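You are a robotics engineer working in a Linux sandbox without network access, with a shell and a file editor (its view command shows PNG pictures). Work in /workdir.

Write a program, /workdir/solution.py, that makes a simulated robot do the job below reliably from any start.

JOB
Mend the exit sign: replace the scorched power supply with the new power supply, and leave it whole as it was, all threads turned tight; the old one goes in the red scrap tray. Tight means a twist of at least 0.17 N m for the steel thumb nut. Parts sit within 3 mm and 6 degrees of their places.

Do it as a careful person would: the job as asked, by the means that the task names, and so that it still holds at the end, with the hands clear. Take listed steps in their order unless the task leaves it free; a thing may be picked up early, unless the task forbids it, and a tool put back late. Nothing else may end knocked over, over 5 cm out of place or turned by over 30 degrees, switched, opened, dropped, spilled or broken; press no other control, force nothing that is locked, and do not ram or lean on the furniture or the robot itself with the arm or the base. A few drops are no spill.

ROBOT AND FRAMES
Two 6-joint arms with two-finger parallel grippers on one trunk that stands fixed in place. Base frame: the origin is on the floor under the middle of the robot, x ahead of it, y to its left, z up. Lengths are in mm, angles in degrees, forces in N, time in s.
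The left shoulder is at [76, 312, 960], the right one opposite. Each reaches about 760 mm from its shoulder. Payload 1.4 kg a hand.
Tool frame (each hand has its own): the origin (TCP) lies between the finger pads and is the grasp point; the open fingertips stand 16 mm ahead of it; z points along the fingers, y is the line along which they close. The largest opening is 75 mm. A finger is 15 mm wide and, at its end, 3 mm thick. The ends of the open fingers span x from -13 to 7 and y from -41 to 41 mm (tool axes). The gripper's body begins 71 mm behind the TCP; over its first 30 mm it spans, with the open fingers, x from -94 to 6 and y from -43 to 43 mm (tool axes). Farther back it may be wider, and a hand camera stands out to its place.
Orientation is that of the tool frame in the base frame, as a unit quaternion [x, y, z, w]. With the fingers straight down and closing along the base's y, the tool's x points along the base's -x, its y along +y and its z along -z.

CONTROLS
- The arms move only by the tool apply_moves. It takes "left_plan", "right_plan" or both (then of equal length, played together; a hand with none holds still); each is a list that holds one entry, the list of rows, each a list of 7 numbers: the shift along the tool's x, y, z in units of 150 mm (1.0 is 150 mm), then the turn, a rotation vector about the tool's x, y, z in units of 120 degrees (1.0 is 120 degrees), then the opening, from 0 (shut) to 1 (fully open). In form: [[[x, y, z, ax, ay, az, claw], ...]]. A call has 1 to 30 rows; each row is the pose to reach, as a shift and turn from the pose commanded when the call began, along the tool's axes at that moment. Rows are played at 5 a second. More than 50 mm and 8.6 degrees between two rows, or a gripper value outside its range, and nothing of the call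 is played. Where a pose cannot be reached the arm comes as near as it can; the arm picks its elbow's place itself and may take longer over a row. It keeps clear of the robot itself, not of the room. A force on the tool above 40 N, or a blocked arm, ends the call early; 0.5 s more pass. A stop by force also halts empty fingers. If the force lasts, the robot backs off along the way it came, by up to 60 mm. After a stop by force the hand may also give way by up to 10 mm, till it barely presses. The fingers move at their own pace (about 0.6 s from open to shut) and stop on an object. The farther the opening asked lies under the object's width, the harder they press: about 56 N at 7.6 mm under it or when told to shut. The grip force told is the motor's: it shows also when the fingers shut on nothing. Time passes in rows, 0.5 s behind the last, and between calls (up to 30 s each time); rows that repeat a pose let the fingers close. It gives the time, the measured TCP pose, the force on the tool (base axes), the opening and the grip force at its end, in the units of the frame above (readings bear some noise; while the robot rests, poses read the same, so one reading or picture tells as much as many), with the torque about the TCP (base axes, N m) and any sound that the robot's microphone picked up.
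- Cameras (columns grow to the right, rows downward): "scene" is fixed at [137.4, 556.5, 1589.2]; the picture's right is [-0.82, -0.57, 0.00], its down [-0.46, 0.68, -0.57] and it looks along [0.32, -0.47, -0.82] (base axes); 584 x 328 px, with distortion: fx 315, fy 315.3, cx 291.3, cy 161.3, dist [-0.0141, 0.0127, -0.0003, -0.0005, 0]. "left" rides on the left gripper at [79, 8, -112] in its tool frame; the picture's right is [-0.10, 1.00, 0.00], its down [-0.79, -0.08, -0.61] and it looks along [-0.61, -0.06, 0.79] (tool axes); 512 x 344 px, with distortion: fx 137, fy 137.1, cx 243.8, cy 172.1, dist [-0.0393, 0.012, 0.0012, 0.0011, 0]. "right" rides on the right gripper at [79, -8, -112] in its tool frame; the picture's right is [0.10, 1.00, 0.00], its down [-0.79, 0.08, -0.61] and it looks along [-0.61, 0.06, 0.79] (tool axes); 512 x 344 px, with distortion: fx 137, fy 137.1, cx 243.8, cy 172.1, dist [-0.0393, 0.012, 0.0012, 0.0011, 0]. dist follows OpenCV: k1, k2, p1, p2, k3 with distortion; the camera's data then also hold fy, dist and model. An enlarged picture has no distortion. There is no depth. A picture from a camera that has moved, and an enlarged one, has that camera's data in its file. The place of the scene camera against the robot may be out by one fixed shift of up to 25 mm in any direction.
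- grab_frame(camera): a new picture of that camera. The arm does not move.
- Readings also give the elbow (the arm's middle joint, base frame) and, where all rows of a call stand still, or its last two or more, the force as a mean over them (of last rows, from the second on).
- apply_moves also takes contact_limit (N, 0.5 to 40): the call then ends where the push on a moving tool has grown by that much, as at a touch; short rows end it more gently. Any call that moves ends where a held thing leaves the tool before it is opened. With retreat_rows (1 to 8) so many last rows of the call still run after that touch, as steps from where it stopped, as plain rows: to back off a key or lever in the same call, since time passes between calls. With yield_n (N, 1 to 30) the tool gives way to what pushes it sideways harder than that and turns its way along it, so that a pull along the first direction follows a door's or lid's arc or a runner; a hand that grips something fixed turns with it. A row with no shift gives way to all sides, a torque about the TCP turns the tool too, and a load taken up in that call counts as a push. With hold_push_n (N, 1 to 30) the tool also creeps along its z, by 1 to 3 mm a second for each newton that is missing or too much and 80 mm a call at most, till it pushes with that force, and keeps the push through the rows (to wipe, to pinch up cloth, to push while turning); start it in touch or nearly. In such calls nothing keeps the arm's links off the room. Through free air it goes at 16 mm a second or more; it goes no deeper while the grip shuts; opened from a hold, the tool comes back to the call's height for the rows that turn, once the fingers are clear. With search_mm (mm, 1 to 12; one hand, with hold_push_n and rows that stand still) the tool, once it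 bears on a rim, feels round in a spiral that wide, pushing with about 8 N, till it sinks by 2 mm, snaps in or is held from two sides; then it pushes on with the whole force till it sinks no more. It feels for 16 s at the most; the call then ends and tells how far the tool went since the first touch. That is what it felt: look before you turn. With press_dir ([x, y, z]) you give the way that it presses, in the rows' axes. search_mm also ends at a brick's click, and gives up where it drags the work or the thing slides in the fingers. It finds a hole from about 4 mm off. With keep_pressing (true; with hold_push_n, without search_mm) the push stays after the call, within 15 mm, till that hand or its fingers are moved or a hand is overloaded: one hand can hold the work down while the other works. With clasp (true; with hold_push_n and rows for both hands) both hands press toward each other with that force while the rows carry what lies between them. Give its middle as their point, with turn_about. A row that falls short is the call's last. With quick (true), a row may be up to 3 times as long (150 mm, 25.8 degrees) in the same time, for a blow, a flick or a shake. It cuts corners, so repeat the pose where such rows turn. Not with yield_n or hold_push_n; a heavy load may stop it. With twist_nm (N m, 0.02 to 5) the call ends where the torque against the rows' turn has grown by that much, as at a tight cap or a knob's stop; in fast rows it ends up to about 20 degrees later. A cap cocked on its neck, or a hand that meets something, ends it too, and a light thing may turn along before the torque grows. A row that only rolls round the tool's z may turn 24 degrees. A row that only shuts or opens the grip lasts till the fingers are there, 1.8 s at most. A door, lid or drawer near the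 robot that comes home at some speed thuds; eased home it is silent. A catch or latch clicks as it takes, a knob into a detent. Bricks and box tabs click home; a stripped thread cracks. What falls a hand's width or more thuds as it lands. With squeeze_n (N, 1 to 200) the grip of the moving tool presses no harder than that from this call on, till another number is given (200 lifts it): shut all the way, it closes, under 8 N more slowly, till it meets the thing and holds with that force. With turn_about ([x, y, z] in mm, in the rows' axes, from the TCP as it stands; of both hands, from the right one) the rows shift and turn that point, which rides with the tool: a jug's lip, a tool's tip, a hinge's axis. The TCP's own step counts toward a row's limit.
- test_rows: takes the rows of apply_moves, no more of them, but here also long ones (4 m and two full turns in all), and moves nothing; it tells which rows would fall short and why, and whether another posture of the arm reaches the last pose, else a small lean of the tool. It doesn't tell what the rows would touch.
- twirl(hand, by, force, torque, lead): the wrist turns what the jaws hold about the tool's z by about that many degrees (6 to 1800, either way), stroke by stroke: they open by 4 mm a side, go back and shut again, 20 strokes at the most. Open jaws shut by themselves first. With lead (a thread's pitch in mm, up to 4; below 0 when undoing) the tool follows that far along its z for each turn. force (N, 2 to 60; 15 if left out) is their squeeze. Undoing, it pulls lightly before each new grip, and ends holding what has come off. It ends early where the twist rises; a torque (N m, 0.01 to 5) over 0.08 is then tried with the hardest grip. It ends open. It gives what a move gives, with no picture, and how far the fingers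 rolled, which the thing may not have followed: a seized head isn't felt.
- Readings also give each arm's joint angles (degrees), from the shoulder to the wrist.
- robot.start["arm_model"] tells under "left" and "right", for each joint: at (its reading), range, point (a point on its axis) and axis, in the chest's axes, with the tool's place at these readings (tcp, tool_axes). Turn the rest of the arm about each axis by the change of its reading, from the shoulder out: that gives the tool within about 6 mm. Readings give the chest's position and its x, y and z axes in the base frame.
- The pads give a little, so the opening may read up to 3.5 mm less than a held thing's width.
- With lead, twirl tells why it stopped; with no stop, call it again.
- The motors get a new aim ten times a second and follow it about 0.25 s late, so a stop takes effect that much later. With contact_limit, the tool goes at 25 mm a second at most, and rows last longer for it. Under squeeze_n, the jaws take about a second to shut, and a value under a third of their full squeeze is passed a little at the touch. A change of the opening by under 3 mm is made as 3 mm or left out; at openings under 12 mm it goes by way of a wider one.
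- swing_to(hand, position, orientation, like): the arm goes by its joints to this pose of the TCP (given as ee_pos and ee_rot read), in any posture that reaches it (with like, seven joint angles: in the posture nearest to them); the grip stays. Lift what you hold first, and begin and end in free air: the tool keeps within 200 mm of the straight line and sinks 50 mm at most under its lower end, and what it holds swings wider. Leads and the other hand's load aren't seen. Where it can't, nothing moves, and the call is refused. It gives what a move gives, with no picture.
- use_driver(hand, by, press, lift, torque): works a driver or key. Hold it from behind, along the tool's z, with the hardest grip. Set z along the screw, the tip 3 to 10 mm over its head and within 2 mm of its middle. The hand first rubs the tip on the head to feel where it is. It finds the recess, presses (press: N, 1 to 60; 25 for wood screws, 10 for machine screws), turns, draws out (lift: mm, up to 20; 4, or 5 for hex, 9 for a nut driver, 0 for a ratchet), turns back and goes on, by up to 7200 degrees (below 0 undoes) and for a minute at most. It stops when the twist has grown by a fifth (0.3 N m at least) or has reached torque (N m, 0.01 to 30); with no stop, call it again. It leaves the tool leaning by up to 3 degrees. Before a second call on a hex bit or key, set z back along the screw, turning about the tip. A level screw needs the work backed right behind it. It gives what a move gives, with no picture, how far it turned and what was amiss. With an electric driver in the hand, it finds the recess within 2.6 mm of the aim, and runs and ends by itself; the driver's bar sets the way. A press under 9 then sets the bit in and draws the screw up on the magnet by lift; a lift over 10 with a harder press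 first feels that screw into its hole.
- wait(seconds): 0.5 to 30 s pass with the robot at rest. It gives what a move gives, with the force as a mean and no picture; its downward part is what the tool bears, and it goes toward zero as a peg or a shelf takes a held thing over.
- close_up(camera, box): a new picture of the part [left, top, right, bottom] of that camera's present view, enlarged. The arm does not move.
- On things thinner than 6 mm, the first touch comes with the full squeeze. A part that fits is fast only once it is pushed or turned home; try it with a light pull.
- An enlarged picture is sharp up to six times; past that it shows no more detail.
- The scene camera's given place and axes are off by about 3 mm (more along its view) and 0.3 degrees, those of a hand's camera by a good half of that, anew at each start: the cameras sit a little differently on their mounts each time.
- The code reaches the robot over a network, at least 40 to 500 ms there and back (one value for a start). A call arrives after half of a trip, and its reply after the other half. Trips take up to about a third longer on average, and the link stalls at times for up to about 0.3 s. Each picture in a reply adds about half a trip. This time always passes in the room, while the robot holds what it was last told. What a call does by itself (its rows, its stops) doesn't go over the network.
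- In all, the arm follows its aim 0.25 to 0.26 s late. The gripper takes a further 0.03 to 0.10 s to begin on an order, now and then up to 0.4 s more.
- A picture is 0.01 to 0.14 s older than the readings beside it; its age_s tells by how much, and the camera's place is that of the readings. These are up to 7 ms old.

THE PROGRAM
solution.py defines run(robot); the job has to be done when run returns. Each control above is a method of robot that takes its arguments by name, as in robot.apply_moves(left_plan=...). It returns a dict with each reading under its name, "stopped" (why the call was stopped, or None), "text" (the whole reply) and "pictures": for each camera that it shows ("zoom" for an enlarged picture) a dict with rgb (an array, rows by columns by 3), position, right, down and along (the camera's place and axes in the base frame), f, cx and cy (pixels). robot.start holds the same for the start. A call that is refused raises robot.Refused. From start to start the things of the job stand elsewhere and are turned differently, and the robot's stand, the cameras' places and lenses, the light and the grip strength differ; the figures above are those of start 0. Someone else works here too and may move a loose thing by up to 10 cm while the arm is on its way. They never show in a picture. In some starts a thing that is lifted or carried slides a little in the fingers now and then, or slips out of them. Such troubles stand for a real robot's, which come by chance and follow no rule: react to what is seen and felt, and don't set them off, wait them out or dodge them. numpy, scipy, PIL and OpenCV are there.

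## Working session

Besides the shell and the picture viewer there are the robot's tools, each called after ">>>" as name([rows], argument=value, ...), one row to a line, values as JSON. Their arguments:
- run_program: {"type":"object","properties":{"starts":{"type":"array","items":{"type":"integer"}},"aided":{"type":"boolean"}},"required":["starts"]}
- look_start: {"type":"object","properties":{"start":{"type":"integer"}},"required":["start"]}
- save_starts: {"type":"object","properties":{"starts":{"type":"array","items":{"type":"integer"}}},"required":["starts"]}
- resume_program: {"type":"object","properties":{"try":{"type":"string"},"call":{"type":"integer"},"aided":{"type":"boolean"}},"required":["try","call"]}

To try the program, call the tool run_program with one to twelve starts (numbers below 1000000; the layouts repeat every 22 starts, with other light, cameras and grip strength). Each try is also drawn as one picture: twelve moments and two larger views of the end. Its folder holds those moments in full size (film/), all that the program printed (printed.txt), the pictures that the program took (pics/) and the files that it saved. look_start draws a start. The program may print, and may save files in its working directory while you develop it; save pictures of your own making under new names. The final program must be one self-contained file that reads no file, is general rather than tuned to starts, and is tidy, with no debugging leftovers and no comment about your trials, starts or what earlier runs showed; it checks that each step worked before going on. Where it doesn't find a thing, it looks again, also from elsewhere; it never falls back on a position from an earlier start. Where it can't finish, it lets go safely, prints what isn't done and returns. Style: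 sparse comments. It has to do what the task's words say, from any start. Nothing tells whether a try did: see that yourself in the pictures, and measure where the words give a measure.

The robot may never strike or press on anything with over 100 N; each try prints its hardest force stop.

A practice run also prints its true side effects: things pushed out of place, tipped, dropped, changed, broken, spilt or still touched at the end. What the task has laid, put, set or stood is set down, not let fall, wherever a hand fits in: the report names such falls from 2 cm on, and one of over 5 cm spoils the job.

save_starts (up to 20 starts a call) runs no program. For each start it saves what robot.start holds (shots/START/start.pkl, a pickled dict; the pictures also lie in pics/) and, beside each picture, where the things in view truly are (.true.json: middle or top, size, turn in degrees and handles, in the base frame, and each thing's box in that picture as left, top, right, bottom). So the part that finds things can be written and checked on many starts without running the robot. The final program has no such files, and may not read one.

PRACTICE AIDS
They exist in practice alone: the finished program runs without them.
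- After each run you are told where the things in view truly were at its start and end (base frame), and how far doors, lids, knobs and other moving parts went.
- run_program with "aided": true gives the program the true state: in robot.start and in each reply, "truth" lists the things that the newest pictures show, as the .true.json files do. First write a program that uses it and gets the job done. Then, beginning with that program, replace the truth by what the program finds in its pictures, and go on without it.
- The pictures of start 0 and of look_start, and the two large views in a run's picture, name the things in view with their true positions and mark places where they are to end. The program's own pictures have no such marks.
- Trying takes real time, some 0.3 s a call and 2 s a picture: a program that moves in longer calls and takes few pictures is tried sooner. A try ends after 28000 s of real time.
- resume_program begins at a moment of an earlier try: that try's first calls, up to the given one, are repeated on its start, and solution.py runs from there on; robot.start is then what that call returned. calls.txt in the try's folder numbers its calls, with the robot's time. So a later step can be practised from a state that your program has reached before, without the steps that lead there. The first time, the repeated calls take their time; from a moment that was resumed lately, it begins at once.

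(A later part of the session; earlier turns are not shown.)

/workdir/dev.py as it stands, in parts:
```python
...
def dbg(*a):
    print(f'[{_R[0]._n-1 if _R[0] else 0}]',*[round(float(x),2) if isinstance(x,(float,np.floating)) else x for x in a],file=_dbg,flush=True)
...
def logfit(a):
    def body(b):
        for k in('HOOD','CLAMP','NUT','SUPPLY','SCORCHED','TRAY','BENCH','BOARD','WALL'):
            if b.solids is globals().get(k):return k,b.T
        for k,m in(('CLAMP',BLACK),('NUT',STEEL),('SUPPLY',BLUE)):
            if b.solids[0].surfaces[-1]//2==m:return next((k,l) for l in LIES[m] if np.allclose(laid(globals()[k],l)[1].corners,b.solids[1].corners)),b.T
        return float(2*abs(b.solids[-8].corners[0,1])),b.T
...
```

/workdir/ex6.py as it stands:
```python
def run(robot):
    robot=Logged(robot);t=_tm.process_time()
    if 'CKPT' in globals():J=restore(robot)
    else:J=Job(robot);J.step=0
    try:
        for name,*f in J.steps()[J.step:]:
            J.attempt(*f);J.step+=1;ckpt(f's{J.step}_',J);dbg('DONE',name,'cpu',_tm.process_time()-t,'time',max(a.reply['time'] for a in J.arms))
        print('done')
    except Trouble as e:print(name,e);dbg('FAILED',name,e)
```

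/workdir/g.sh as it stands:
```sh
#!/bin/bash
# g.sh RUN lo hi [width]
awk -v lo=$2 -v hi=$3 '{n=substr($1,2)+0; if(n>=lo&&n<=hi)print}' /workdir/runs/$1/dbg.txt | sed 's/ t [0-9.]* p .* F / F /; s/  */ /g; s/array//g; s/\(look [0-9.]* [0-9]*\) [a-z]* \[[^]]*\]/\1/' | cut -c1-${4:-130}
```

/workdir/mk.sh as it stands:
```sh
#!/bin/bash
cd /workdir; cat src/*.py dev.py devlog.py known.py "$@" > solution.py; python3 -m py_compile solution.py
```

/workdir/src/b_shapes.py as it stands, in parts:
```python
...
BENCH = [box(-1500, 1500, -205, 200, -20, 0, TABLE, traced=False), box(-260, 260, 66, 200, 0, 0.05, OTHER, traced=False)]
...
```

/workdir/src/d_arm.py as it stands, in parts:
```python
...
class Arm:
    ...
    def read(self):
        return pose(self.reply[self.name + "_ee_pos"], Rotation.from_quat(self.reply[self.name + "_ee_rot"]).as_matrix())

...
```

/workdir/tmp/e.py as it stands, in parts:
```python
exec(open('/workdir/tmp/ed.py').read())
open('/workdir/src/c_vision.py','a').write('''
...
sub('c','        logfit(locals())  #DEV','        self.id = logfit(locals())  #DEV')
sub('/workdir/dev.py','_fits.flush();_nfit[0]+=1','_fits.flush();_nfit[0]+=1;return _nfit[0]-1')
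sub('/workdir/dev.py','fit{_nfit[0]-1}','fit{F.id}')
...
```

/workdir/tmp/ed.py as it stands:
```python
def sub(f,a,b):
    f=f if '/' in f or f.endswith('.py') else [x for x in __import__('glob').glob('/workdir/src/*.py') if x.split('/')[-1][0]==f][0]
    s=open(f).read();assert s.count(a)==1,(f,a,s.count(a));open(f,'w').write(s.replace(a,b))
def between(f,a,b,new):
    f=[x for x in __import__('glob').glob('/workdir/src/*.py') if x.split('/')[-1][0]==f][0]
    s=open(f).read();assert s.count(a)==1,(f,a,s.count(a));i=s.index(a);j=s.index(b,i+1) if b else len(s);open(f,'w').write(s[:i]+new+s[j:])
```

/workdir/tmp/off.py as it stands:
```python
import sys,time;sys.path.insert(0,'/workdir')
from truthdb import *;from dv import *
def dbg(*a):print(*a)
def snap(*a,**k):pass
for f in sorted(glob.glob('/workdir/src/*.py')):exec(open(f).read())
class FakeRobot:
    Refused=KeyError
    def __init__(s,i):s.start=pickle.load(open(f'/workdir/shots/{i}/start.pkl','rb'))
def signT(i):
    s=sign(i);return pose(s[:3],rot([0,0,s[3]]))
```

>>> run_program(starts=[58,60,65,61,62,64,66,67,68,71], aided=true)

```text
start 58: the program crashed; ended at 19 s after 17 calls; force stops 0; side effects: none; picture: runs/038_start58/film.png
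truly, at the start (base frame, mm): green sign hood middle [513.0, 90.0, 790.0], turned -86.0 degrees; black end clamp middle [505.0, 218.0, 792.0], turned -86.0 degrees; black end clamp middle [522.0, -37.0, 792.0], turned 94.0 degrees; new power supply middle [414.0, 292.0, 758.0], turned 40.0 degrees; steel thumb nut middle [504.0, 224.0, 820.0], turned -86.0 degrees; steel thumb nut middle [522.0, -43.0, 820.0], turned -86.0 degrees; scrap tray top [492.0, -197.0, 750.0], turned -107.0 degrees; blue plug lead middle [364.0, 514.0, 749.0]; red plug lead middle [356.0, 629.0, 749.0]; blue barrel plug middle [453.0, 487.0, 753.0], turned -86.0 degrees; blue barrel plug middle [448.0, 553.0, 753.0], turned -86.0 degrees; red barrel plug middle [445.0, 601.0, 753.0], turned -86.0 degrees; red scrap tray middle [492.0, -197.0, 761.0], turned -107.0 degrees; red barrel plug middle [441.0, 667.0, 753.0], turned -86.0 degrees
truly, at the end (base frame, mm): green sign hood middle [513.0, 90.0, 790.0], turned -86.0 degrees; black end clamp middle [505.0, 218.0, 792.0], turned -86.0 degrees; black end clamp middle [522.0, -37.0, 792.0], turned 94.0 degrees; new power supply middle [414.0, 292.0, 758.0], turned 40.0 degrees; steel thumb nut middle [504.0, 224.0, 820.0], turned -86.0 degrees; steel thumb nut middle [522.0, -43.0, 820.0], turned -86.0 degrees; scrap tray top [492.0, -197.0, 750.0], turned -107.0 degrees; red scrap tray middle [492.0, -197.0, 761.0], turned -107.0 degrees; blue plug lead middle [364.0, 514.0, 749.0]; blue barrel plug middle [453.0, 487.0, 753.0], turned -86.0 degrees; blue barrel plug middle [448.0, 553.0, 753.0], turned -86.0 degrees; exit sign leaflet middle [659.0, 110.0, 895.0], turned -87.0 degrees; red plug lead middle [356.0, 629.0, 749.0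]
Traceback (most recent call last):
  File "solution.py", line 1731, in run
    J.attempt(*f);J.step+=1;ckpt(f's{J.step}_',J);dbg('DONE',name,'cpu',_tm.process_time()-t,'time',max(a.reply['time'] for a in J.arms))
    ~~~~~~~~~^^^^
  File "solution.py", line 1345, in attempt
    return step(*arguments)
  File "solution.py", line 1302, in get_bearings
    self.survey()
    ~~~~~~~~~~~^^
  File "solution.py", line 1311, in survey
    if not (part.found or self.find(part, views)):
                          ~~~~~~~~~^^^^^^^^^^^^^
  File "solution.py", line 1035, in find
    guess = self.identify(part, place, [arm] + [other for other, _ in views if other is not arm])
  File "solution.py", line 1012, in identify
    consider(lie, place @ turn(z=yaw) @ shift(-(ends.min() + ends.max()) / 2))
    ~~~~~~~~^^^^^^^^^^^^^^^^^^^^^^^^^^^^^^^^^^^^^^^^^^^^^^^^^^^^^^^^^^^^^^^^^^
  File "solution.py", line 995, in consider
    fits = [Fit([picture], [Body(laid(part.shape, lie), T)], T, spread, spread[0] + 4, around) for picture in pictures]
            ~~~^^^^^^^^^^^^^^^^^^^^^^^^^^^^^^^^^^^^^^^^^^^^^^^^^^^^^^^^^^^^^^^^^^^^^^^^^^^^^^^
  File "solution.py", line 490, in __init__
    self.id = logfit(locals())  #DEV
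              ~~~~~~^^^^^^^^^^
  File "solution.py", line 1658, in logfit
    for k in('bodies','others','carried'):d[k]=[body(b) for b in d[k]]
                                                ~~~~^^^
  File "solution.py", line 1656, in body
    return float(2*abs(b.solids[-8].corners[0,1])),b.T
                       ~~~~~~~~^^^^
IndexError: list index out of range

start 60: the program crashed; ended at 13 s after 17 calls; force stops 0; side effects: none; picture: runs/038_start60/film.png
truly, at the start (base frame, mm): green sign hood middle [499.0, 68.0, 782.0], turned -84.0 degrees; black end clamp middle [486.0, 195.0, 785.0], turned -84.0 degrees; black end clamp middle [513.0, -60.0, 785.0], turned 96.0 degrees; new power supply middle [501.0, 391.0, 750.0], turned 6.0 degrees; steel thumb nut middle [486.0, 201.0, 813.0], turned -84.0 degrees; steel thumb nut middle [513.0, -66.0, 813.0], turned -84.0 degrees; scrap tray top [469.0, -255.0, 742.0], turned -105.0 degrees; blue plug lead middle [335.0, 485.0, 741.0]; red plug lead middle [324.0, 600.0, 741.0]; blue barrel plug middle [425.0, 461.0, 745.0], turned -84.0 degrees; blue barrel plug middle [419.0, 527.0, 745.0], turned -84.0 degrees; red barrel plug middle [413.0, 576.0, 745.0], turned -84.0 degrees; red scrap tray middle [469.0, -255.0, 753.0], turned -105.0 degrees; red barrel plug middle [407.0, 642.0, 745.0], turned -84.0 degrees; exit sign leaflet middle [636.0, 20.0, 887.0], turned -87.0 degrees
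truly, at the end (base frame, mm): green sign hood middle [499.0, 68.0, 782.0], turned -84.0 degrees; black end clamp middle [486.0, 195.0, 785.0], turned -84.0 degrees; black end clamp middle [513.0, -60.0, 785.0], turned 96.0 degrees; new power supply middle [501.0, 391.0, 750.0], turned 6.0 degrees; steel thumb nut middle [486.0, 201.0, 813.0], turned -84.0 degrees; steel thumb nut middle [513.0, -66.0, 813.0], turned -84.0 degrees; scrap tray top [469.0, -255.0, 742.0], turned -105.0 degrees; red scrap tray middle [469.0, -255.0, 753.0], turned -105.0 degrees; blue barrel plug middle [425.0, 461.0, 745.0], turned -84.0 degrees; blue plug lead middle [335.0, 485.0, 741.0]; blue barrel plug middle [419.0, 527.0, 745.0], turned -84.0 degrees; red plug lead middle [324.0, 600.0, 741.0]; exit sign leaflet middle [636.0, 20.0, 887.0], turned -87.0 degrees
Traceback (most recent call last):
  File "solution.py", line 1731, in run
    J.attempt(*f);J.step+=1;ckpt(f's{J.step}_',J);dbg('DONE',name,'cpu',_tm.process_time()-t,'time',max(a.reply['time'] for a in J.arms))
    ~~~~~~~~~^^^^
  File "solution.py", line 1345, in attempt
    return step(*arguments)
  File "solution.py", line 1302, in get_bearings
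    self.survey()
    ~~~~~~~~~~~^^
  File "solution.py", line 1311, in survey
    if not (part.found or self.find(part, views)):
                          ~~~~~~~~~^^^^^^^^^^^^^
  File "solution.py", line 1035, in find
    guess = self.identify(part, place, [arm] + [other for other, _ in views if other is not arm])
  File "solution.py", line 1012, in identify
    consider(lie, place @ turn(z=yaw) @ shift(-(ends.min() + ends.max()) / 2))
    ~~~~~~~~^^^^^^^^^^^^^^^^^^^^^^^^^^^^^^^^^^^^^^^^^^^^^^^^^^^^^^^^^^^^^^^^^^
  File "solution.py", line 995, in consider
    fits = [Fit([picture], [Body(laid(part.shape, lie), T)], T, spread, spread[0] + 4, around) for picture in pictures]
            ~~~^^^^^^^^^^^^^^^^^^^^^^^^^^^^^^^^^^^^^^^^^^^^^^^^^^^^^^^^^^^^^^^^^^^^^^^^^^^^^^^
  File "solution.py", line 490, in __init__
    self.id = logfit(locals())  #DEV
              ~~~~~~^^^^^^^^^^
  File "solution.py", line 1658, in logfit
    for k in('bodies','others','carried'):d[k]=[body(b) for b in d[k]]
                                                ~~~~^^^
  File "solution.py", line 1656, in body
    return float(2*abs(b.solids[-8].corners[0,1])),b.T
                       ~~~~~~~~^^^^
IndexError: list index out of range

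start 65: the program crashed; ended at 12 s after 17 calls; force stops 0; side effects: none; picture: runs/038_start65/film.png
truly, at the start (base frame, mm): green sign hood middle [502.0, 23.0, 788.0], turned -96.0 degrees; black end clamp middle [515.0, 150.0, 791.0], turned -96.0 degrees; black end clamp middle [488.0, -104.0, 791.0], turned 84.0 degrees; new power supply middle [381.0, 233.0, 756.0], turned -159.0 degrees; steel thumb nut middle [516.0, 156.0, 819.0], turned -96.0 degrees; steel thumb nut middle [487.0, -110.0, 819.0], turned -96.0 degrees; scrap tray top [390.0, -270.0, 748.0], turned -73.0 degrees; blue plug lead middle [428.0, 466.0, 747.0]; red scrap tray middle [390.0, -270.0, 759.0], turned -73.0 degrees; red plug lead middle [441.0, 581.0, 747.0]; blue barrel plug middle [511.0, 424.0, 751.0], turned -96.0 degrees; blue barrel plug middle [518.0, 490.0, 751.0], turned -96.0 degrees; red barrel plug middle [524.0, 538.0, 751.0], turned -96.0 degrees; exit sign leaflet middle [639.0, 10.0, 893.0], turned -91.0 degrees; red barrel plug middle [531.0, 604.0, 751.0], turned -96.0 degrees
truly, at the end (base frame, mm): green sign hood middle [502.0, 23.0, 788.0], turned -96.0 degrees; black end clamp middle [515.0, 150.0, 791.0], turned -96.0 degrees; black end clamp middle [488.0, -104.0, 791.0], turned 84.0 degrees; new power supply middle [381.0, 233.0, 756.0], turned -159.0 degrees; steel thumb nut middle [516.0, 156.0, 819.0], turned -96.0 degrees; steel thumb nut middle [487.0, -110.0, 819.0], turned -96.0 degrees; scrap tray top [390.0, -270.0, 748.0], turned -73.0 degrees; red scrap tray middle [390.0, -270.0, 759.0], turned -73.0 degrees; blue plug lead middle [428.0, 466.0, 747.0]; blue barrel plug middle [511.0, 424.0, 751.0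], turned -96.0 degrees; blue barrel plug middle [518.0, 490.0, 751.0], turned -96.0 degrees; red plug lead middle [441.0, 581.0, 747.0]; red barrel plug middle [524.0, 538.0, 751.0], turned -96.0 degrees; exit sign leaflet middle [639.0, 10.0, 893.0], turned -91.0 degrees
Traceback (most recent call last):
  File "solution.py", line 1731, in run
    J.attempt(*f);J.step+=1;ckpt(f's{J.step}_',J);dbg('DONE',name,'cpu',_tm.process_time()-t,'time',max(a.reply['time'] for a in J.arms))
    ~~~~~~~~~^^^^
  File "solution.py", line 1345, in attempt
    return step(*arguments)
  File "solution.py", line 1302, in get_bearings
    self.survey()
    ~~~~~~~~~~~^^
  File "solution.py", line 1311, in survey
    if not (part.found or self.find(part, views)):
                          ~~~~~~~~~^^^^^^^^^^^^^
  File "solution.py", line 1035, in find
    guess = self.identify(part, place, [arm] + [other for other, _ in views if other is not arm])
  File "solution.py", line 1012, in identify
    consider(lie, place @ turn(z=yaw) @ shift(-(ends.min() + ends.max()) / 2))
    ~~~~~~~~^^^^^^^^^^^^^^^^^^^^^^^^^^^^^^^^^^^^^^^^^^^^^^^^^^^^^^^^^^^^^^^^^^
  File "solution.py", line 995, in consider
    fits = [Fit([picture], [Body(laid(part.shape, lie), T)], T, spread, spread[0] + 4, around) for picture in pictures]
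            ~~~^^^^^^^^^^^^^^^^^^^^^^^^^^^^^^^^^^^^^^^^^^^^^^^^^^^^^^^^^^^^^^^^^^^^^^^^^^^^^^^
  File "solution.py", line 490, in __init__
    self.id = logfit(locals())  #DEV
              ~~~~~~^^^^^^^^^^
  File "solution.py", line 1658, in logfit
    for k in('bodies','others','carried'):d[k]=[body(b) for b in d[k]]
                                                ~~~~^^^
  File "solution.py", line 1656, in body
    return float(2*abs(b.solids[-8].corners[0,1])),b.T
                       ~~~~~~~~^^^^
IndexError: list index out of range

start 61: the program crashed; ended at 15 s after 17 calls; force stops 0; side effects: none; picture: runs/038_start61/film.png
truly, at the start (base frame, mm): green sign hood middle [474.0, -270.0, 777.0], turned -133.0 degrees; black end clamp middle [562.0, -177.0, 779.0], turned -133.0 degrees; black end clamp middle [386.0, -363.0, 779.0], turned 47.0 degrees; new power supply middle [495.0, -63.0, 745.0], turned -11.0 degrees; steel thumb nut middle [566.0, -172.0, 807.0], turned -133.0 degrees; steel thumb nut middle [382.0, -367.0, 807.0], turned -133.0 degrees; scrap tray top [234.0, -449.0, 737.0], turned -159.0 degrees; red scrap tray middle [234.0, -449.0, 748.0], turned -159.0 degrees
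truly, at the end (base frame, mm): green sign hood middle [474.0, -270.0, 777.0], turned -133.0 degrees; black end clamp middle [562.0, -177.0, 779.0], turned -133.0 degrees; black end clamp middle [386.0, -363.0, 779.0], turned 47.0 degrees; new power supply middle [495.0, -63.0, 745.0], turned -11.0 degrees; steel thumb nut middle [566.0, -172.0, 807.0], turned -133.0 degrees; steel thumb nut middle [382.0, -367.0, 807.0], turned -133.0 degrees; scrap tray top [234.0, -449.0, 737.0], turned -159.0 degrees; exit sign leaflet middle [606.0, -336.0, 882.0], turned -131.0 degrees; red scrap tray middle [234.0, -449.0, 748.0], turned -159.0 degrees
Traceback (most recent call last):
  File "solution.py", line 1731, in run
    J.attempt(*f);J.step+=1;ckpt(f's{J.step}_',J);dbg('DONE',name,'cpu',_tm.process_time()-t,'time',max(a.reply['time'] for a in J.arms))
    ~~~~~~~~~^^^^
  File "solution.py", line 1345, in attempt
    return step(*arguments)
  File "solution.py", line 1302, in get_bearings
    self.survey()
    ~~~~~~~~~~~^^
  File "solution.py", line 1311, in survey
    if not (part.found or self.find(part, views)):
                          ~~~~~~~~~^^^^^^^^^^^^^
  File "solution.py", line 1035, in find
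    guess = self.identify(part, place, [arm] + [other for other, _ in views if other is not arm])
  File "solution.py", line 1012, in identify
    consider(lie, place @ turn(z=yaw) @ shift(-(ends.min() + ends.max()) / 2))
    ~~~~~~~~^^^^^^^^^^^^^^^^^^^^^^^^^^^^^^^^^^^^^^^^^^^^^^^^^^^^^^^^^^^^^^^^^^
  File "solution.py", line 995, in consider
    fits = [Fit([picture], [Body(laid(part.shape, lie), T)], T, spread, spread[0] + 4, around) for picture in pictures]
            ~~~^^^^^^^^^^^^^^^^^^^^^^^^^^^^^^^^^^^^^^^^^^^^^^^^^^^^^^^^^^^^^^^^^^^^^^^^^^^^^^^
  File "solution.py", line 490, in __init__
    self.id = logfit(locals())  #DEV
              ~~~~~~^^^^^^^^^^
  File "solution.py", line 1658, in logfit
    for k in('bodies','others','carried'):d[k]=[body(b) for b in d[k]]
                                                ~~~~^^^
  File "solution.py", line 1656, in body
    return float(2*abs(b.solids[-8].corners[0,1])),b.T
                       ~~~~~~~~^^^^
IndexError: list index out of range

start 62: the program crashed; ended at 12 s after 17 calls; force stops 0; side effects: none; picture: runs/038_start62/film.png
truly, at the start (base frame, mm): green sign hood middle [527.0, 92.0, 792.0], turned -88.0 degrees; black end clamp middle [522.0, 220.0, 794.0], turned -88.0 degrees; black end clamp middle [532.0, -35.0, 794.0], turned 92.0 degrees; new power supply middle [608.0, 331.0, 760.0], turned -102.0 degrees; steel thumb nut middle [522.0, 226.0, 822.0], turned -88.0 degrees; steel thumb nut middle [532.0, -41.0, 822.0], turned -88.0 degrees; scrap tray top [492.0, -184.0, 752.0], turned -78.0 degrees; blue plug lead middle [390.0, 520.0, 751.0]; red plug lead middle [386.0, 635.0, 751.0]; blue barrel plug middle [478.0, 490.0, 755.0], turned -88.0 degrees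; blue barrel plug middle [475.0, 556.0, 755.0], turned -88.0 degrees; red scrap tray middle [492.0, -184.0, 763.0], turned -78.0 degrees; red barrel plug middle [474.0, 605.0, 755.0], turned -88.0 degrees; red barrel plug middle [471.0, 671.0, 755.0], turned -88.0 degrees; exit sign leaflet middle [671.0, 51.0, 897.0], turned -85.0 degrees
truly, at the end (base frame, mm): green sign hood middle [527.0, 92.0, 792.0], turned -88.0 degrees; black end clamp middle [522.0, 220.0, 794.0], turned -88.0 degrees; black end clamp middle [532.0, -35.0, 794.0], turned 92.0 degrees; new power supply middle [608.0, 331.0, 760.0], turned -102.0 degrees; steel thumb nut middle [522.0, 226.0, 822.0], turned -88.0 degrees; steel thumb nut middle [532.0, -41.0, 822.0], turned -88.0 degrees; scrap tray top [492.0, -184.0, 752.0], turned -78.0 degrees; red scrap tray middle [492.0, -184.0, 763.0], turned -78.0 degrees; blue plug lead middle [390.0, 520.0, 751.0]; blue barrel plug middle [478.0, 490.0, 755.0], turned -88.0 degrees; blue barrel plug middle [475.0, 556.0, 755.0], turned -88.0 degrees; red barrel plug middle [474.0, 605.0, 755.0], turned -88.0 degrees; exit sign leaflet middle [671.0, 51.0, 897.0], turned -85.0 degrees; red plug lead middle [386.0, 635.0, 751.0]
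Traceback (most recent call last):
  File "solution.py", line 1731, in run
    J.attempt(*f);J.step+=1;ckpt(f's{J.step}_',J);dbg('DONE',name,'cpu',_tm.process_time()-t,'time',max(a.reply['time'] for a in J.arms))
    ~~~~~~~~~^^^^
  File "solution.py", line 1345, in attempt
    return step(*arguments)
  File "solution.py", line 1302, in get_bearings
    self.survey()
    ~~~~~~~~~~~^^
  File "solution.py", line 1311, in survey
    if not (part.found or self.find(part, views)):
                          ~~~~~~~~~^^^^^^^^^^^^^
  File "solution.py", line 1035, in find
    guess = self.identify(part, place, [arm] + [other for other, _ in views if other is not arm])
  File "solution.py", line 1012, in identify
    consider(lie, place @ turn(z=yaw) @ shift(-(ends.min() + ends.max()) / 2))
    ~~~~~~~~^^^^^^^^^^^^^^^^^^^^^^^^^^^^^^^^^^^^^^^^^^^^^^^^^^^^^^^^^^^^^^^^^^
  File "solution.py", line 995, in consider
    fits = [Fit([picture], [Body(laid(part.shape, lie), T)], T, spread, spread[0] + 4, around) for picture in pictures]
            ~~~^^^^^^^^^^^^^^^^^^^^^^^^^^^^^^^^^^^^^^^^^^^^^^^^^^^^^^^^^^^^^^^^^^^^^^^^^^^^^^^
  File "solution.py", line 490, in __init__
    self.id = logfit(locals())  #DEV
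              ~~~~~~^^^^^^^^^^
  File "solution.py", line 1658, in logfit
    for k in('bodies','others','carried'):d[k]=[body(b) for b in d[k]]
                                                ~~~~^^^
  File "solution.py", line 1656, in body
    return float(2*abs(b.solids[-8].corners[0,1])),b.T
                       ~~~~~~~~^^^^
IndexError: list index out of range

start 64: the program crashed; ended at 16 s after 17 calls; force stops 0; side effects: none; picture: runs/038_start64/film.png
truly, at the start (base frame, mm): green sign hood middle [531.0, 41.0, 779.0], turned -97.0 degrees; black end clamp middle [546.0, 168.0, 781.0], turned -97.0 degrees; black end clamp middle [516.0, -86.0, 781.0], turned 83.0 degrees; new power supply middle [428.0, 175.0, 747.0], turned -29.0 degrees; steel thumb nut middle [546.0, 174.0, 809.0], turned -97.0 degrees; steel thumb nut middle [516.0, -92.0, 809.0], turned -97.0 degrees; scrap tray top [406.0, -204.0, 739.0], turned -125.0 degrees; red scrap tray middle [406.0, -204.0, 750.0], turned -125.0 degrees; blue plug lead middle [461.0, 484.0, 738.0]; red plug lead middle [474.0, 599.0, 738.0]; blue barrel plug middle [543.0, 442.0, 742.0], turned -97.0 degrees; exit sign leaflet middle [670.0, -63.0, 884.0], turned -98.0 degrees; blue barrel plug middle [551.0, 507.0, 742.0], turned -97.0 degrees; red barrel plug middle [556.0, 556.0, 742.0], turned -97.0 degrees; red barrel plug middle [564.0, 621.0, 742.0], turned -97.0 degrees
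truly, at the end (base frame, mm): green sign hood middle [531.0, 41.0, 779.0], turned -97.0 degrees; black end clamp middle [546.0, 168.0, 781.0], turned -97.0 degrees; black end clamp middle [516.0, -86.0, 781.0], turned 83.0 degrees; new power supply middle [428.0, 175.0, 747.0], turned -29.0 degrees; steel thumb nut middle [546.0, 174.0, 809.0], turned -97.0 degrees; steel thumb nut middle [516.0, -92.0, 809.0], turned -97.0 degrees; scrap tray top [406.0, -204.0, 739.0], turned -125.0 degrees; red scrap tray middle [406.0, -204.0, 750.0], turned -125.0 degrees; blue plug lead middle [461.0, 484.0, 738.0]; blue barrel plug middle [543.0, 442.0, 742.0], turned -97.0 degrees; blue barrel plug middle [551.0, 507.0, 742.0], turned -97.0 degrees; red plug lead middle [474.0, 599.0, 738.0]; exit sign leaflet middle [670.0, -63.0, 884.0], turned -98.0 degrees
Traceback (most recent call last):
  File "solution.py", line 1731, in run
    J.attempt(*f);J.step+=1;ckpt(f's{J.step}_',J);dbg('DONE',name,'cpu',_tm.process_time()-t,'time',max(a.reply['time'] for a in J.arms))
    ~~~~~~~~~^^^^
  File "solution.py", line 1345, in attempt
    return step(*arguments)
  File "solution.py", line 1302, in get_bearings
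    self.survey()
    ~~~~~~~~~~~^^
  File "solution.py", line 1311, in survey
    if not (part.found or self.find(part, views)):
                          ~~~~~~~~~^^^^^^^^^^^^^
  File "solution.py", line 1035, in find
    guess = self.identify(part, place, [arm] + [other for other, _ in views if other is not arm])
  File "solution.py", line 1012, in identify
    consider(lie, place @ turn(z=yaw) @ shift(-(ends.min() + ends.max()) / 2))
    ~~~~~~~~^^^^^^^^^^^^^^^^^^^^^^^^^^^^^^^^^^^^^^^^^^^^^^^^^^^^^^^^^^^^^^^^^^
  File "solution.py", line 995, in consider
    fits = [Fit([picture], [Body(laid(part.shape, lie), T)], T, spread, spread[0] + 4, around) for picture in pictures]
            ~~~^^^^^^^^^^^^^^^^^^^^^^^^^^^^^^^^^^^^^^^^^^^^^^^^^^^^^^^^^^^^^^^^^^^^^^^^^^^^^^^
  File "solution.py", line 490, in __init__
    self.id = logfit(locals())  #DEV
              ~~~~~~^^^^^^^^^^
  File "solution.py", line 1658, in logfit
    for k in('bodies','others','carried'):d[k]=[body(b) for b in d[k]]
                                                ~~~~^^^
  File "solution.py", line 1656, in body
    return float(2*abs(b.solids[-8].corners[0,1])),b.T
                       ~~~~~~~~^^^^
IndexError: list index out of range

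start 66: the program crashed; ended at 12 s after 17 calls; force stops 0; side effects: none; picture: runs/038_start66/film.png
truly, at the start (base frame, mm): green sign hood middle [508.0, 101.0, 785.0], turned -87.0 degrees; black end clamp middle [502.0, 229.0, 787.0], turned -87.0 degrees; black end clamp middle [513.0, -27.0, 787.0], turned 93.0 degrees; new power supply middle [473.0, 403.0, 753.0], turned -125.0 degrees; steel thumb nut middle [502.0, 235.0, 815.0], turned -87.0 degrees; steel thumb nut middle [514.0, -33.0, 815.0], turned -87.0 degrees; scrap tray top [523.0, -178.0, 745.0], turned -96.0 degrees; blue plug lead middle [368.0, 527.0, 744.0]; red plug lead middle [363.0, 643.0, 744.0]; blue barrel plug middle [456.0, 498.0, 748.0], turned -87.0 degrees; blue barrel plug middle [453.0, 564.0, 748.0], turned -87.0 degrees; red barrel plug middle [451.0, 613.0, 748.0], turned -87.0 degrees; red scrap tray middle [523.0, -178.0, 756.0], turned -96.0 degrees; red barrel plug middle [448.0, 679.0, 748.0], turned -87.0 degrees
truly, at the end (base frame, mm): green sign hood middle [508.0, 101.0, 785.0], turned -87.0 degrees; black end clamp middle [502.0, 229.0, 787.0], turned -87.0 degrees; black end clamp middle [513.0, -27.0, 787.0], turned 93.0 degrees; new power supply middle [473.0, 403.0, 753.0], turned -125.0 degrees; steel thumb nut middle [502.0, 235.0, 815.0], turned -87.0 degrees; steel thumb nut middle [514.0, -33.0, 815.0], turned -87.0 degrees; scrap tray top [523.0, -178.0, 745.0], turned -96.0 degrees; red scrap tray middle [523.0, -178.0, 756.0], turned -96.0 degrees; blue plug lead middle [368.0, 527.0, 744.0]; blue barrel plug middle [456.0, 498.0, 748.0], turned -87.0 degrees; exit sign leaflet middle [658.0, 167.0, 890.0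], turned -87.0 degrees; blue barrel plug middle [453.0, 564.0, 748.0], turned -87.0 degrees
Traceback (most recent call last):
  File "solution.py", line 1731, in run
    J.attempt(*f);J.step+=1;ckpt(f's{J.step}_',J);dbg('DONE',name,'cpu',_tm.process_time()-t,'time',max(a.reply['time'] for a in J.arms))
    ~~~~~~~~~^^^^
  File "solution.py", line 1345, in attempt
    return step(*arguments)
  File "solution.py", line 1302, in get_bearings
    self.survey()
    ~~~~~~~~~~~^^
  File "solution.py", line 1311, in survey
    if not (part.found or self.find(part, views)):
                          ~~~~~~~~~^^^^^^^^^^^^^
  File "solution.py", line 1035, in find
    guess = self.identify(part, place, [arm] + [other for other, _ in views if other is not arm])
  File "solution.py", line 1012, in identify
    consider(lie, place @ turn(z=yaw) @ shift(-(ends.min() + ends.max()) / 2))
    ~~~~~~~~^^^^^^^^^^^^^^^^^^^^^^^^^^^^^^^^^^^^^^^^^^^^^^^^^^^^^^^^^^^^^^^^^^
  File "solution.py", line 995, in consider
    fits = [Fit([picture], [Body(laid(part.shape, lie), T)], T, spread, spread[0] + 4, around) for picture in pictures]
            ~~~^^^^^^^^^^^^^^^^^^^^^^^^^^^^^^^^^^^^^^^^^^^^^^^^^^^^^^^^^^^^^^^^^^^^^^^^^^^^^^^
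  File "solution.py", line 490, in __init__
    self.id = logfit(locals())  #DEV
              ~~~~~~^^^^^^^^^^
  File "solution.py", line 1658, in logfit
    for k in('bodies','others','carried'):d[k]=[body(b) for b in d[k]]
                                                ~~~~^^^
  File "solution.py", line 1656, in body
    return float(2*abs(b.solids[-8].corners[0,1])),b.T
                       ~~~~~~~~^^^^
IndexError: list index out of range

start 67: the program crashed; ended at 15 s after 17 calls; force stops 0; side effects: none; picture: runs/038_start67/film.png
truly, at the start (base frame, mm): green sign hood middle [512.0, 46.0, 780.0], turned -83.0 degrees; black end clamp middle [497.0, 173.0, 783.0], turned -83.0 degrees; black end clamp middle [527.0, -81.0, 783.0], turned 97.0 degrees; new power supply middle [372.0, 361.0, 748.0], turned -148.0 degrees; steel thumb nut middle [496.0, 179.0, 811.0], turned -83.0 degrees; steel thumb nut middle [528.0, -87.0, 811.0], turned -83.0 degrees; scrap tray top [457.0, -273.0, 740.0], turned -62.0 degrees; blue plug lead middle [342.0, 462.0, 740.0]; red plug lead middle [328.0, 576.0, 740.0]; blue barrel plug middle [424.0, 505.0, 743.0], turned -83.0 degrees; blue barrel plug middle [432.0, 439.0, 743.0], turned -83.0 degrees; red barrel plug middle [419.0, 553.0, 743.0], turned -83.0 degrees; red barrel plug middle [411.0, 619.0, 743.0], turned -83.0 degrees; red scrap tray middle [457.0, -273.0, 751.0], turned -62.0 degrees; exit sign leaflet middle [658.0, 46.0, 886.0], turned -82.0 degrees
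truly, at the end (base frame, mm): green sign hood middle [512.0, 46.0, 780.0], turned -83.0 degrees; black end clamp middle [497.0, 173.0, 783.0], turned -83.0 degrees; black end clamp middle [527.0, -81.0, 783.0], turned 97.0 degrees; new power supply middle [372.0, 361.0, 748.0], turned -148.0 degrees; steel thumb nut middle [496.0, 179.0, 811.0], turned -83.0 degrees; steel thumb nut middle [528.0, -87.0, 811.0], turned -83.0 degrees; scrap tray top [457.0, -273.0, 740.0], turned -62.0 degrees; red scrap tray middle [457.0, -273.0, 751.0], turned -62.0 degrees; blue plug lead middle [342.0, 462.0, 740.0]; blue barrel plug middle [432.0, 439.0, 743.0], turned -83.0 degrees; blue barrel plug middle [424.0, 505.0, 743.0], turned -83.0 degrees; red barrel plug middle [419.0, 553.0, 743.0], turned -83.0 degrees; red plug lead middle [328.0, 576.0, 740.0]; red barrel plug middle [411.0, 619.0, 743.0], turned -83.0 degrees
Traceback (most recent call last):
  File "solution.py", line 1731, in run
    J.attempt(*f);J.step+=1;ckpt(f's{J.step}_',J);dbg('DONE',name,'cpu',_tm.process_time()-t,'time',max(a.reply['time'] for a in J.arms))
    ~~~~~~~~~^^^^
  File "solution.py", line 1345, in attempt
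    return step(*arguments)
  File "solution.py", line 1302, in get_bearings
    self.survey()
    ~~~~~~~~~~~^^
  File "solution.py", line 1311, in survey
    if not (part.found or self.find(part, views)):
                          ~~~~~~~~~^^^^^^^^^^^^^
  File "solution.py", line 1035, in find
    guess = self.identify(part, place, [arm] + [other for other, _ in views if other is not arm])
  File "solution.py", line 1012, in identify
    consider(lie, place @ turn(z=yaw) @ shift(-(ends.min() + ends.max()) / 2))
    ~~~~~~~~^^^^^^^^^^^^^^^^^^^^^^^^^^^^^^^^^^^^^^^^^^^^^^^^^^^^^^^^^^^^^^^^^^
  File "solution.py", line 995, in consider
    fits = [Fit([picture], [Body(laid(part.shape, lie), T)], T, spread, spread[0] + 4, around) for picture in pictures]
            ~~~^^^^^^^^^^^^^^^^^^^^^^^^^^^^^^^^^^^^^^^^^^^^^^^^^^^^^^^^^^^^^^^^^^^^^^^^^^^^^^^
  File "solution.py", line 490, in __init__
    self.id = logfit(locals())  #DEV
              ~~~~~~^^^^^^^^^^
  File "solution.py", line 1658, in logfit
    for k in('bodies','others','carried'):d[k]=[body(b) for b in d[k]]
                                                ~~~~^^^
  File "solution.py", line 1656, in body
    return float(2*abs(b.solids[-8].corners[0,1])),b.T
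                       ~~~~~~~~^^^^
IndexError: list index out of range

start 68: the program crashed; ended at 18 s after 17 calls; force stops 0; side effects: none; picture: runs/038_start68/film.png
truly, at the start (base frame, mm): green sign hood middle [515.0, 88.0, 788.0], turned -91.0 degrees; black end clamp middle [518.0, 216.0, 790.0], turned -91.0 degrees; black end clamp middle [512.0, -40.0, 790.0], turned 89.0 degrees; new power supply middle [534.0, 402.0, 756.0], turned -31.0 degrees; steel thumb nut middle [518.0, 222.0, 818.0], turned -91.0 degrees; steel thumb nut middle [511.0, -46.0, 818.0], turned -91.0 degrees; scrap tray top [454.0, -165.0, 748.0], turned -120.0 degrees; blue plug lead middle [406.0, 523.0, 747.0]; red scrap tray middle [454.0, -165.0, 759.0], turned -120.0 degrees; red plug lead middle [409.0, 639.0, 747.0]; blue barrel plug middle [492.0, 488.0, 751.0], turned -91.0 degrees; blue barrel plug middle [494.0, 554.0, 751.0], turned -92.0 degrees; red barrel plug middle [495.0, 603.0, 751.0], turned -91.0 degrees; red barrel plug middle [497.0, 669.0, 751.0], turned -92.0 degrees
truly, at the end (base frame, mm): green sign hood middle [515.0, 88.0, 788.0], turned -91.0 degrees; black end clamp middle [518.0, 216.0, 790.0], turned -91.0 degrees; black end clamp middle [512.0, -40.0, 790.0], turned 89.0 degrees; new power supply middle [534.0, 402.0, 756.0], turned -31.0 degrees; steel thumb nut middle [518.0, 222.0, 818.0], turned -91.0 degrees; steel thumb nut middle [511.0, -46.0, 818.0], turned -91.0 degrees; scrap tray top [454.0, -165.0, 748.0], turned -120.0 degrees; red scrap tray middle [454.0, -165.0, 759.0], turned -120.0 degrees; blue plug lead middle [406.0, 523.0, 747.0]; exit sign leaflet middle [654.0, 191.0,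 893.0], turned -88.0 degrees; blue barrel plug middle [492.0, 488.0, 751.0], turned -91.0 degrees; blue barrel plug middle [494.0, 554.0, 751.0], turned -92.0 degrees
Traceback (most recent call last):
  File "solution.py", line 1731, in run
    J.attempt(*f);J.step+=1;ckpt(f's{J.step}_',J);dbg('DONE',name,'cpu',_tm.process_time()-t,'time',max(a.reply['time'] for a in J.arms))
    ~~~~~~~~~^^^^
  File "solution.py", line 1345, in attempt
    return step(*arguments)
  File "solution.py", line 1302, in get_bearings
    self.survey()
    ~~~~~~~~~~~^^
  File "solution.py", line 1311, in survey
    if not (part.found or self.find(part, views)):
                          ~~~~~~~~~^^^^^^^^^^^^^
  File "solution.py", line 1035, in find
    guess = self.identify(part, place, [arm] + [other for other, _ in views if other is not arm])
  File "solution.py", line 1012, in identify
    consider(lie, place @ turn(z=yaw) @ shift(-(ends.min() + ends.max()) / 2))
    ~~~~~~~~^^^^^^^^^^^^^^^^^^^^^^^^^^^^^^^^^^^^^^^^^^^^^^^^^^^^^^^^^^^^^^^^^^
  File "solution.py", line 995, in consider
    fits = [Fit([picture], [Body(laid(part.shape, lie), T)], T, spread, spread[0] + 4, around) for picture in pictures]
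            ~~~^^^^^^^^^^^^^^^^^^^^^^^^^^^^^^^^^^^^^^^^^^^^^^^^^^^^^^^^^^^^^^^^^^^^^^^^^^^^^^^
  File "solution.py", line 490, in __init__
    self.id = logfit(locals())  #DEV
              ~~~~~~^^^^^^^^^^
  File "solution.py", line 1658, in logfit
    for k in('bodies','others','carried'):d[k]=[body(b) for b in d[k]]
                                                ~~~~^^^
  File "solution.py", line 1656, in body
    return float(2*abs(b.solids[-8].corners[0,1])),b.T
                       ~~~~~~~~^^^^
IndexError: list index out of range

start 71: the program crashed; ended at 18 s after 17 calls; force stops 0; side effects: none; picture: runs/038_start71/film.png
truly, at the start (base frame, mm): green sign hood middle [508.0, -51.0, 788.0], turned -92.0 degrees; black end clamp middle [512.0, 77.0, 791.0], turned -92.0 degrees; black end clamp middle [504.0, -179.0, 791.0], turned 88.0 degrees; new power supply middle [570.0, 222.0, 756.0], turned 94.0 degrees; steel thumb nut middle [512.0, 83.0, 819.0], turned -92.0 degrees; steel thumb nut middle [504.0, -185.0, 819.0], turned -92.0 degrees; scrap tray top [406.0, -345.0, 748.0], turned -120.0 degrees; blue plug lead middle [401.0, 385.0, 747.0]; red plug lead middle [404.0, 500.0, 747.0]; blue barrel plug middle [489.0, 415.0, 751.0], turned -92.0 degrees; red barrel plug middle [490.0, 464.0, 751.0], turned -92.0 degrees; blue barrel plug middle [487.0, 349.0, 751.0], turned -92.0 degrees; red scrap tray middle [406.0, -345.0, 759.0], turned -120.0 degrees; red barrel plug middle [492.0, 530.0, 751.0], turned -92.0 degrees
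truly, at the end (base frame, mm): green sign hood middle [508.0, -51.0, 788.0], turned -92.0 degrees; black end clamp middle [512.0, 77.0, 791.0], turned -92.0 degrees; black end clamp middle [504.0, -179.0, 791.0], turned 88.0 degrees; new power supply middle [570.0, 222.0, 756.0], turned 94.0 degrees; steel thumb nut middle [512.0, 83.0, 819.0], turned -92.0 degrees; steel thumb nut middle [504.0, -185.0, 819.0], turned -92.0 degrees; scrap tray top [406.0, -345.0, 748.0], turned -120.0 degrees; red scrap tray middle [406.0, -345.0, 759.0], turned -120.0 degrees; blue plug lead middle [401.0, 385.0, 747.0]; blue barrel plug middle [487.0, 349.0, 751.0], turned -92.0 degrees; blue barrel plug middle [489.0, 415.0, 751.0], turned -92.0 degrees; red plug lead middle [404.0, 500.0, 747.0]; red barrel plug middle [490.0, 464.0, 751.0], turned -92.0 degrees; red barrel plug middle [492.0, 530.0, 751.0], turned -92.0 degrees; exit sign leaflet middle [632.0, -57.0, 893.0], turned -91.0 degrees
Traceback (most recent call last):
  File "solution.py", line 1731, in run
    J.attempt(*f);J.step+=1;ckpt(f's{J.step}_',J);dbg('DONE',name,'cpu',_tm.process_time()-t,'time',max(a.reply['time'] for a in J.arms))
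    ~~~~~~~~~^^^^
  File "solution.py", line 1345, in attempt
    return step(*arguments)
  File "solution.py", line 1302, in get_bearings
    self.survey()
    ~~~~~~~~~~~^^
  File "solution.py", line 1311, in survey
    if not (part.found or self.find(part, views)):
                          ~~~~~~~~~^^^^^^^^^^^^^
  File "solution.py", line 1035, in find
    guess = self.identify(part, place, [arm] + [other for other, _ in views if other is not arm])
  File "solution.py", line 1012, in identify
    consider(lie, place @ turn(z=yaw) @ shift(-(ends.min() + ends.max()) / 2))
    ~~~~~~~~^^^^^^^^^^^^^^^^^^^^^^^^^^^^^^^^^^^^^^^^^^^^^^^^^^^^^^^^^^^^^^^^^^
  File "solution.py", line 995, in consider
    fits = [Fit([picture], [Body(laid(part.shape, lie), T)], T, spread, spread[0] + 4, around) for picture in pictures]
            ~~~^^^^^^^^^^^^^^^^^^^^^^^^^^^^^^^^^^^^^^^^^^^^^^^^^^^^^^^^^^^^^^^^^^^^^^^^^^^^^^^
  File "solution.py", line 490, in __init__
    self.id = logfit(locals())  #DEV
              ~~~~~~^^^^^^^^^^
  File "solution.py", line 1658, in logfit
    for k in('bodies','others','carried'):d[k]=[body(b) for b in d[k]]
                                                ~~~~^^^
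  File "solution.py", line 1656, in body
    return float(2*abs(b.solids[-8].corners[0,1])),b.T
                       ~~~~~~~~^^^^
IndexError: list index out of range
```

```bash
cd /workdir && cat > tmp/e1.py <<'E'
exec(open('/workdir/tmp/ed.py').read())
sub('/workdir/dev.py','''    def body(b):
''','''    def body(b):
        if len(b.solids)==1 and b.solids[0] is BENCH[0]:return 'PLAIN',b.T
''')
sub('/workdir/ex6.py','''dbg('FAILED',name,e)''','''dbg('FAILED',name,e)
    except Exception as e:print('CRASH',repr(e)[:80]);dbg('FAILED',__import__('traceback').format_exc())''')
E
python3 tmp/e1.py; echo "PLAIN=BENCH[:1]" >> tmp/off.py; ./mk.sh ex6.py; cat fv.py | head -30
```

```text
exec(open('/workdir/tmp/off.py').read())
def fits(r):
    f=open(rdir(r)+'/fits.pkl','rb');L=[]
    while True:
        try:L.append(pickle.load(f))
        except EOFError:return L
def zooms(r):
    Z=sorted(glob.glob(rdir(r)+'/pics/*zoom.png'),key=lambda f:int(f.split('/')[-1].split('_')[0]))
    n=sum(l[1]=='close_up' for l in load(r));return Z[len(Z)-n:]
def args(d,Z):
    d=dict(d);d.pop('call');P=[]
    for i,T in d['pictures']:
        p=Picture(pic(Z[i]));p.T=T;P.append(p)
    d['pictures']=P
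    for k in('bodies','others','carried'):d[k]=[Body(globals()[b] if isinstance(b,str) else laid(globals()[b[0]],b[1]) if isinstance(b,tuple) else gripper_solids(b),T) for b,T in d[k]]
    return d
if __name__=='__main__':
    ims=[]
    for a in sys.argv[1:]:
        if a[0]=='r':L=fits(a[1:]);Z=zooms(a[1:]);r=a;continue
        d=args(L[int(a)],Z);F=Fit(**d)
        for p in d['pictures']:ims.append(draw(p,[F],1.5 if len(sys.argv)<7 else 1,f'{r} {a} {F.share:.2f} {F.count}'))
    save(ims,2 if len(sys.argv)<7 else 3)
```

>>> run_program(starts=[60,65], aided=true)

```text
start 60: the program ran to its end; ended at 1221 s after 391 calls; force stops 0; side effects: none; picture: runs/039_start60/film.png
truly, at the start (base frame, mm): green sign hood middle [499.0, 68.0, 782.0], turned -84.0 degrees; black end clamp middle [486.0, 195.0, 785.0], turned -84.0 degrees; black end clamp middle [513.0, -60.0, 785.0], turned 96.0 degrees; new power supply middle [501.0, 391.0, 750.0], turned 6.0 degrees; steel thumb nut middle [486.0, 201.0, 813.0], turned -84.0 degrees; steel thumb nut middle [513.0, -66.0, 813.0], turned -84.0 degrees; scrap tray top [469.0, -255.0, 742.0], turned -105.0 degrees; blue plug lead middle [335.0, 485.0, 741.0]; red plug lead middle [324.0, 600.0, 741.0]; blue barrel plug middle [425.0, 461.0, 745.0], turned -84.0 degrees; blue barrel plug middle [419.0, 527.0, 745.0], turned -84.0 degrees; red barrel plug middle [413.0, 576.0, 745.0], turned -84.0 degrees; red scrap tray middle [469.0, -255.0, 753.0], turned -105.0 degrees; red barrel plug middle [407.0, 642.0, 745.0], turned -84.0 degrees; exit sign leaflet middle [636.0, 20.0, 887.0], turned -87.0 degrees
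truly, at the end (base frame, mm): green sign hood middle [500.0, 68.0, 782.0], turned -84.0 degrees; black end clamp middle [486.0, 195.0, 785.0], turned -83.0 degrees; black end clamp middle [512.0, -60.0, 785.0], turned 96.0 degrees; new power supply middle [499.0, 68.0, 771.0], turned -84.0 degrees; steel thumb nut middle [486.0, 201.0, 813.0], turned -95.0 degrees; steel thumb nut middle [513.0, -66.0, 813.0], turned -61.0 degrees; scorched power supply middle [467.0, -254.0, 754.0], turned -120.0 degrees; scrap tray top [469.0, -255.0, 742.0], turned -105.0 degrees; red scrap tray middle [469.0, -255.0, 753.0], turned -105.0 degrees; blue barrel plug middle [425.0, 461.0, 745.0], turned -84.0 degrees; blue plug lead middle [335.0, 485.0, 741.0]; blue barrel plug middle [419.0, 527.0, 745.0], turned -84.0 degrees; red plug lead middle [324.0, 600.0, 741.0]; exit sign leaflet middle [636.0, 20.0, 887.0], turned -87.0 degrees
done

start 65: the program ran to its end; ended at 858 s after 302 calls; force stops 0; side effects: none; picture: runs/039_start65/film.png
truly, at the start (base frame, mm): green sign hood middle [502.0, 23.0, 788.0], turned -96.0 degrees; black end clamp middle [515.0, 150.0, 791.0], turned -96.0 degrees; black end clamp middle [488.0, -104.0, 791.0], turned 84.0 degrees; new power supply middle [381.0, 233.0, 756.0], turned -159.0 degrees; steel thumb nut middle [516.0, 156.0, 819.0], turned -96.0 degrees; steel thumb nut middle [487.0, -110.0, 819.0], turned -96.0 degrees; scrap tray top [390.0, -270.0, 748.0], turned -73.0 degrees; blue plug lead middle [428.0, 466.0, 747.0]; red scrap tray middle [390.0, -270.0, 759.0], turned -73.0 degrees; red plug lead middle [441.0, 581.0, 747.0]; blue barrel plug middle [511.0, 424.0, 751.0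], turned -96.0 degrees; blue barrel plug middle [518.0, 490.0, 751.0], turned -96.0 degrees; red barrel plug middle [524.0, 538.0, 751.0], turned -96.0 degrees; exit sign leaflet middle [639.0, 10.0, 893.0], turned -91.0 degrees; red barrel plug middle [531.0, 604.0, 751.0], turned -96.0 degrees
truly, at the end (base frame, mm): green sign hood middle [390.0, -39.0, 762.0], turned -96.0 degrees; black end clamp middle [401.0, 138.0, 765.0], turned -65.0 degrees; black end clamp middle [524.0, -251.0, 765.0], turned 99.0 degrees; new power supply middle [381.0, 233.0, 756.0], turned -159.0 degrees; steel thumb nut middle [517.0, 241.0, 752.0], turned 132.0 degrees; steel thumb nut middle [495.0, -195.0, 752.0], turned -95.0 degrees; scorched power supply middle [387.0, -272.0, 760.0], turned -103.0 degrees; scrap tray top [390.0, -270.0, 748.0], turned -73.0 degrees; blue plug lead middle [428.0, 466.0, 747.0]; blue barrel plug middle [511.0, 424.0, 751.0], turned -96.0 degrees; blue barrel plug middle [518.0, 490.0, 751.0], turned -96.0 degrees; red plug lead middle [441.0, 581.0, 747.0]; exit sign leaflet middle [639.0, 10.0, 893.0], turned -91.0 degrees; red barrel plug middle [524.0, 538.0, 751.0], turned -96.0 degrees; red barrel plug middle [531.0, 604.0, 751.0], turned -96.0 degrees
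put in the new supply the new supply is not where it was
```

```bash
cd /workdir && python3 sm.py 039; grep -n "TROUBLE" runs/039_start65/dbg.txt | head -2; grep -E "find |new supply" runs/039_start65/dbg.txt | head -14 | cut -c1-200
```

```text
039_start60 taps 2 1 1 1 1 5 | seat 0.3 1.2 0.4 0.7 5.7 6.4 | fin 0.6 0.6 0.9 0.9 0.7 | tight 0.35 0.46 | push 10 18 | label -0.22 -0.03 -0.03 -0.26 | badlooks 0 | low 284:nut0.57
    [153]pop; [177]snap
039_start65 taps | seat | fin | tight | push | label 0.25 -0.25 0.27 -0.26 0.27 -0.29 0.27 -0.28 0.26 -0.27 0.28 -0.3 0.27 -0.29 0.27 -0.27 | badlooks 0 | low 169:supply0.33 171:supply0.39 190:supply0.38 192:supply0.41 211:supply0.39 213:supply0.42 232:supply0.38 234:supply0.37 253:supply0.41 255:supply0.46
    [149]pop; [162]the new supply is not where it was; [182]the new supply is not where it was; [202]the new supply is not where it was; [222]the new supply is not where it was; [242]the new supply is not where it was; [262]the new supply is not where it was; [282]the new supply is not where it was; [302]the new supply is not where it was; [302]put in the new supply the new supply is not where it was
159:[162] TROUBLE the new supply is not where it was
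175:[182] TROUBLE the new supply is not where it was
[5]   fit1 find 0.94 474
[9]   fit4 find 0.27 181
[9]   fit5 find 0.2 147
[9]   fit6 find 0.76 429
[18] find scrap tray [(0.84, (0, 0, 0), 70, array([304., -80.,   0.,   0.,  -0., -67.]))] [([303.2, -80.1, 15.0], 23, 0)]
[19] find new supply [(1.0, (0, 0, 0), 86, array([-196., -142.,    0.,   -0.,    0.,  118.]))] [([-196.1, -142.2, 12.0], -63, 0)]
[20] plan new supply 13.59 22 [('right', array([26., -0., 25.]), 35, array([0., 0.]), 0, 90)]
[20] DONE find the sign, the new supply and the tray cpu 16.61 time 10.4
[155] plan new supply 13.42 22 [('right', array([26., -0., 25.]), 35, array([0., 0.]), 0, 90)]
[159]   fit167 new supply 1.0 96 [-0.53  0.13 -0.05 -0.   -0.   -0.26]
[161]   fit169 new supply 0.33 37 [-0.47 -1.08  0.02  0.01 -0.   -0.02]
[162]   fit171 new supply 0.39 97 [-0.95 -0.72  0.21  0.16  0.13  0.01]
[162] TROUBLE the new supply is not where it was
[174] find new supply [(1.0, (0, 0, 0), 175, array([-196., -142.,    0.,   -0.,    0.,  118.]))] [([-196.1, -142.2, 12.0], -63, 0)]
```

```bash
cd /workdir && ./g.sh 039_start65 155 162 170; python3 fv.py r39_65 167 168 169 171
```

```text
[155] fit163 look 0.88 74 [-1.41 -1.42 0.1 -0.26 0.08 -0.03]
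[155] fit164 scorched supply 0.86 75 [-2.27 -1.41 0.2 0.02 0.09 -0.18]
[155] CKPT s7_
[155] DONE put the scorched supply in the tray cpu 55.46 time 567.4
[155] plan new supply 13.42 22 [('right', ([26., -0., 25.]), 35, ([0., 0.]), 0, 90)]
[155] route inf 285.66 300 0
[156] route inf 98.48 300 0
[159] fit166 look 0.94 151 [ 0.64 2.07 -0.56 -0.15 -0.46 0.12]
[159] fit167 new supply 1.0 96 [-0.53 0.13 -0.05 -0. -0. -0.26]
[159] label 4.54 4.79
[161] fit168 look 0.93 63 [ 0.92 1.11 0.46 -0.02 -0.2 -0.01]
[161] fit169 new supply 0.33 37 [-0.47 -1.08 0.02 0.01 -0. -0.02]
[162] fit171 new supply 0.39 97 [-0.95 -0.72 0.21 0.16 0.13 0.01]
[162] TROUBLE the new supply is not where it was
```

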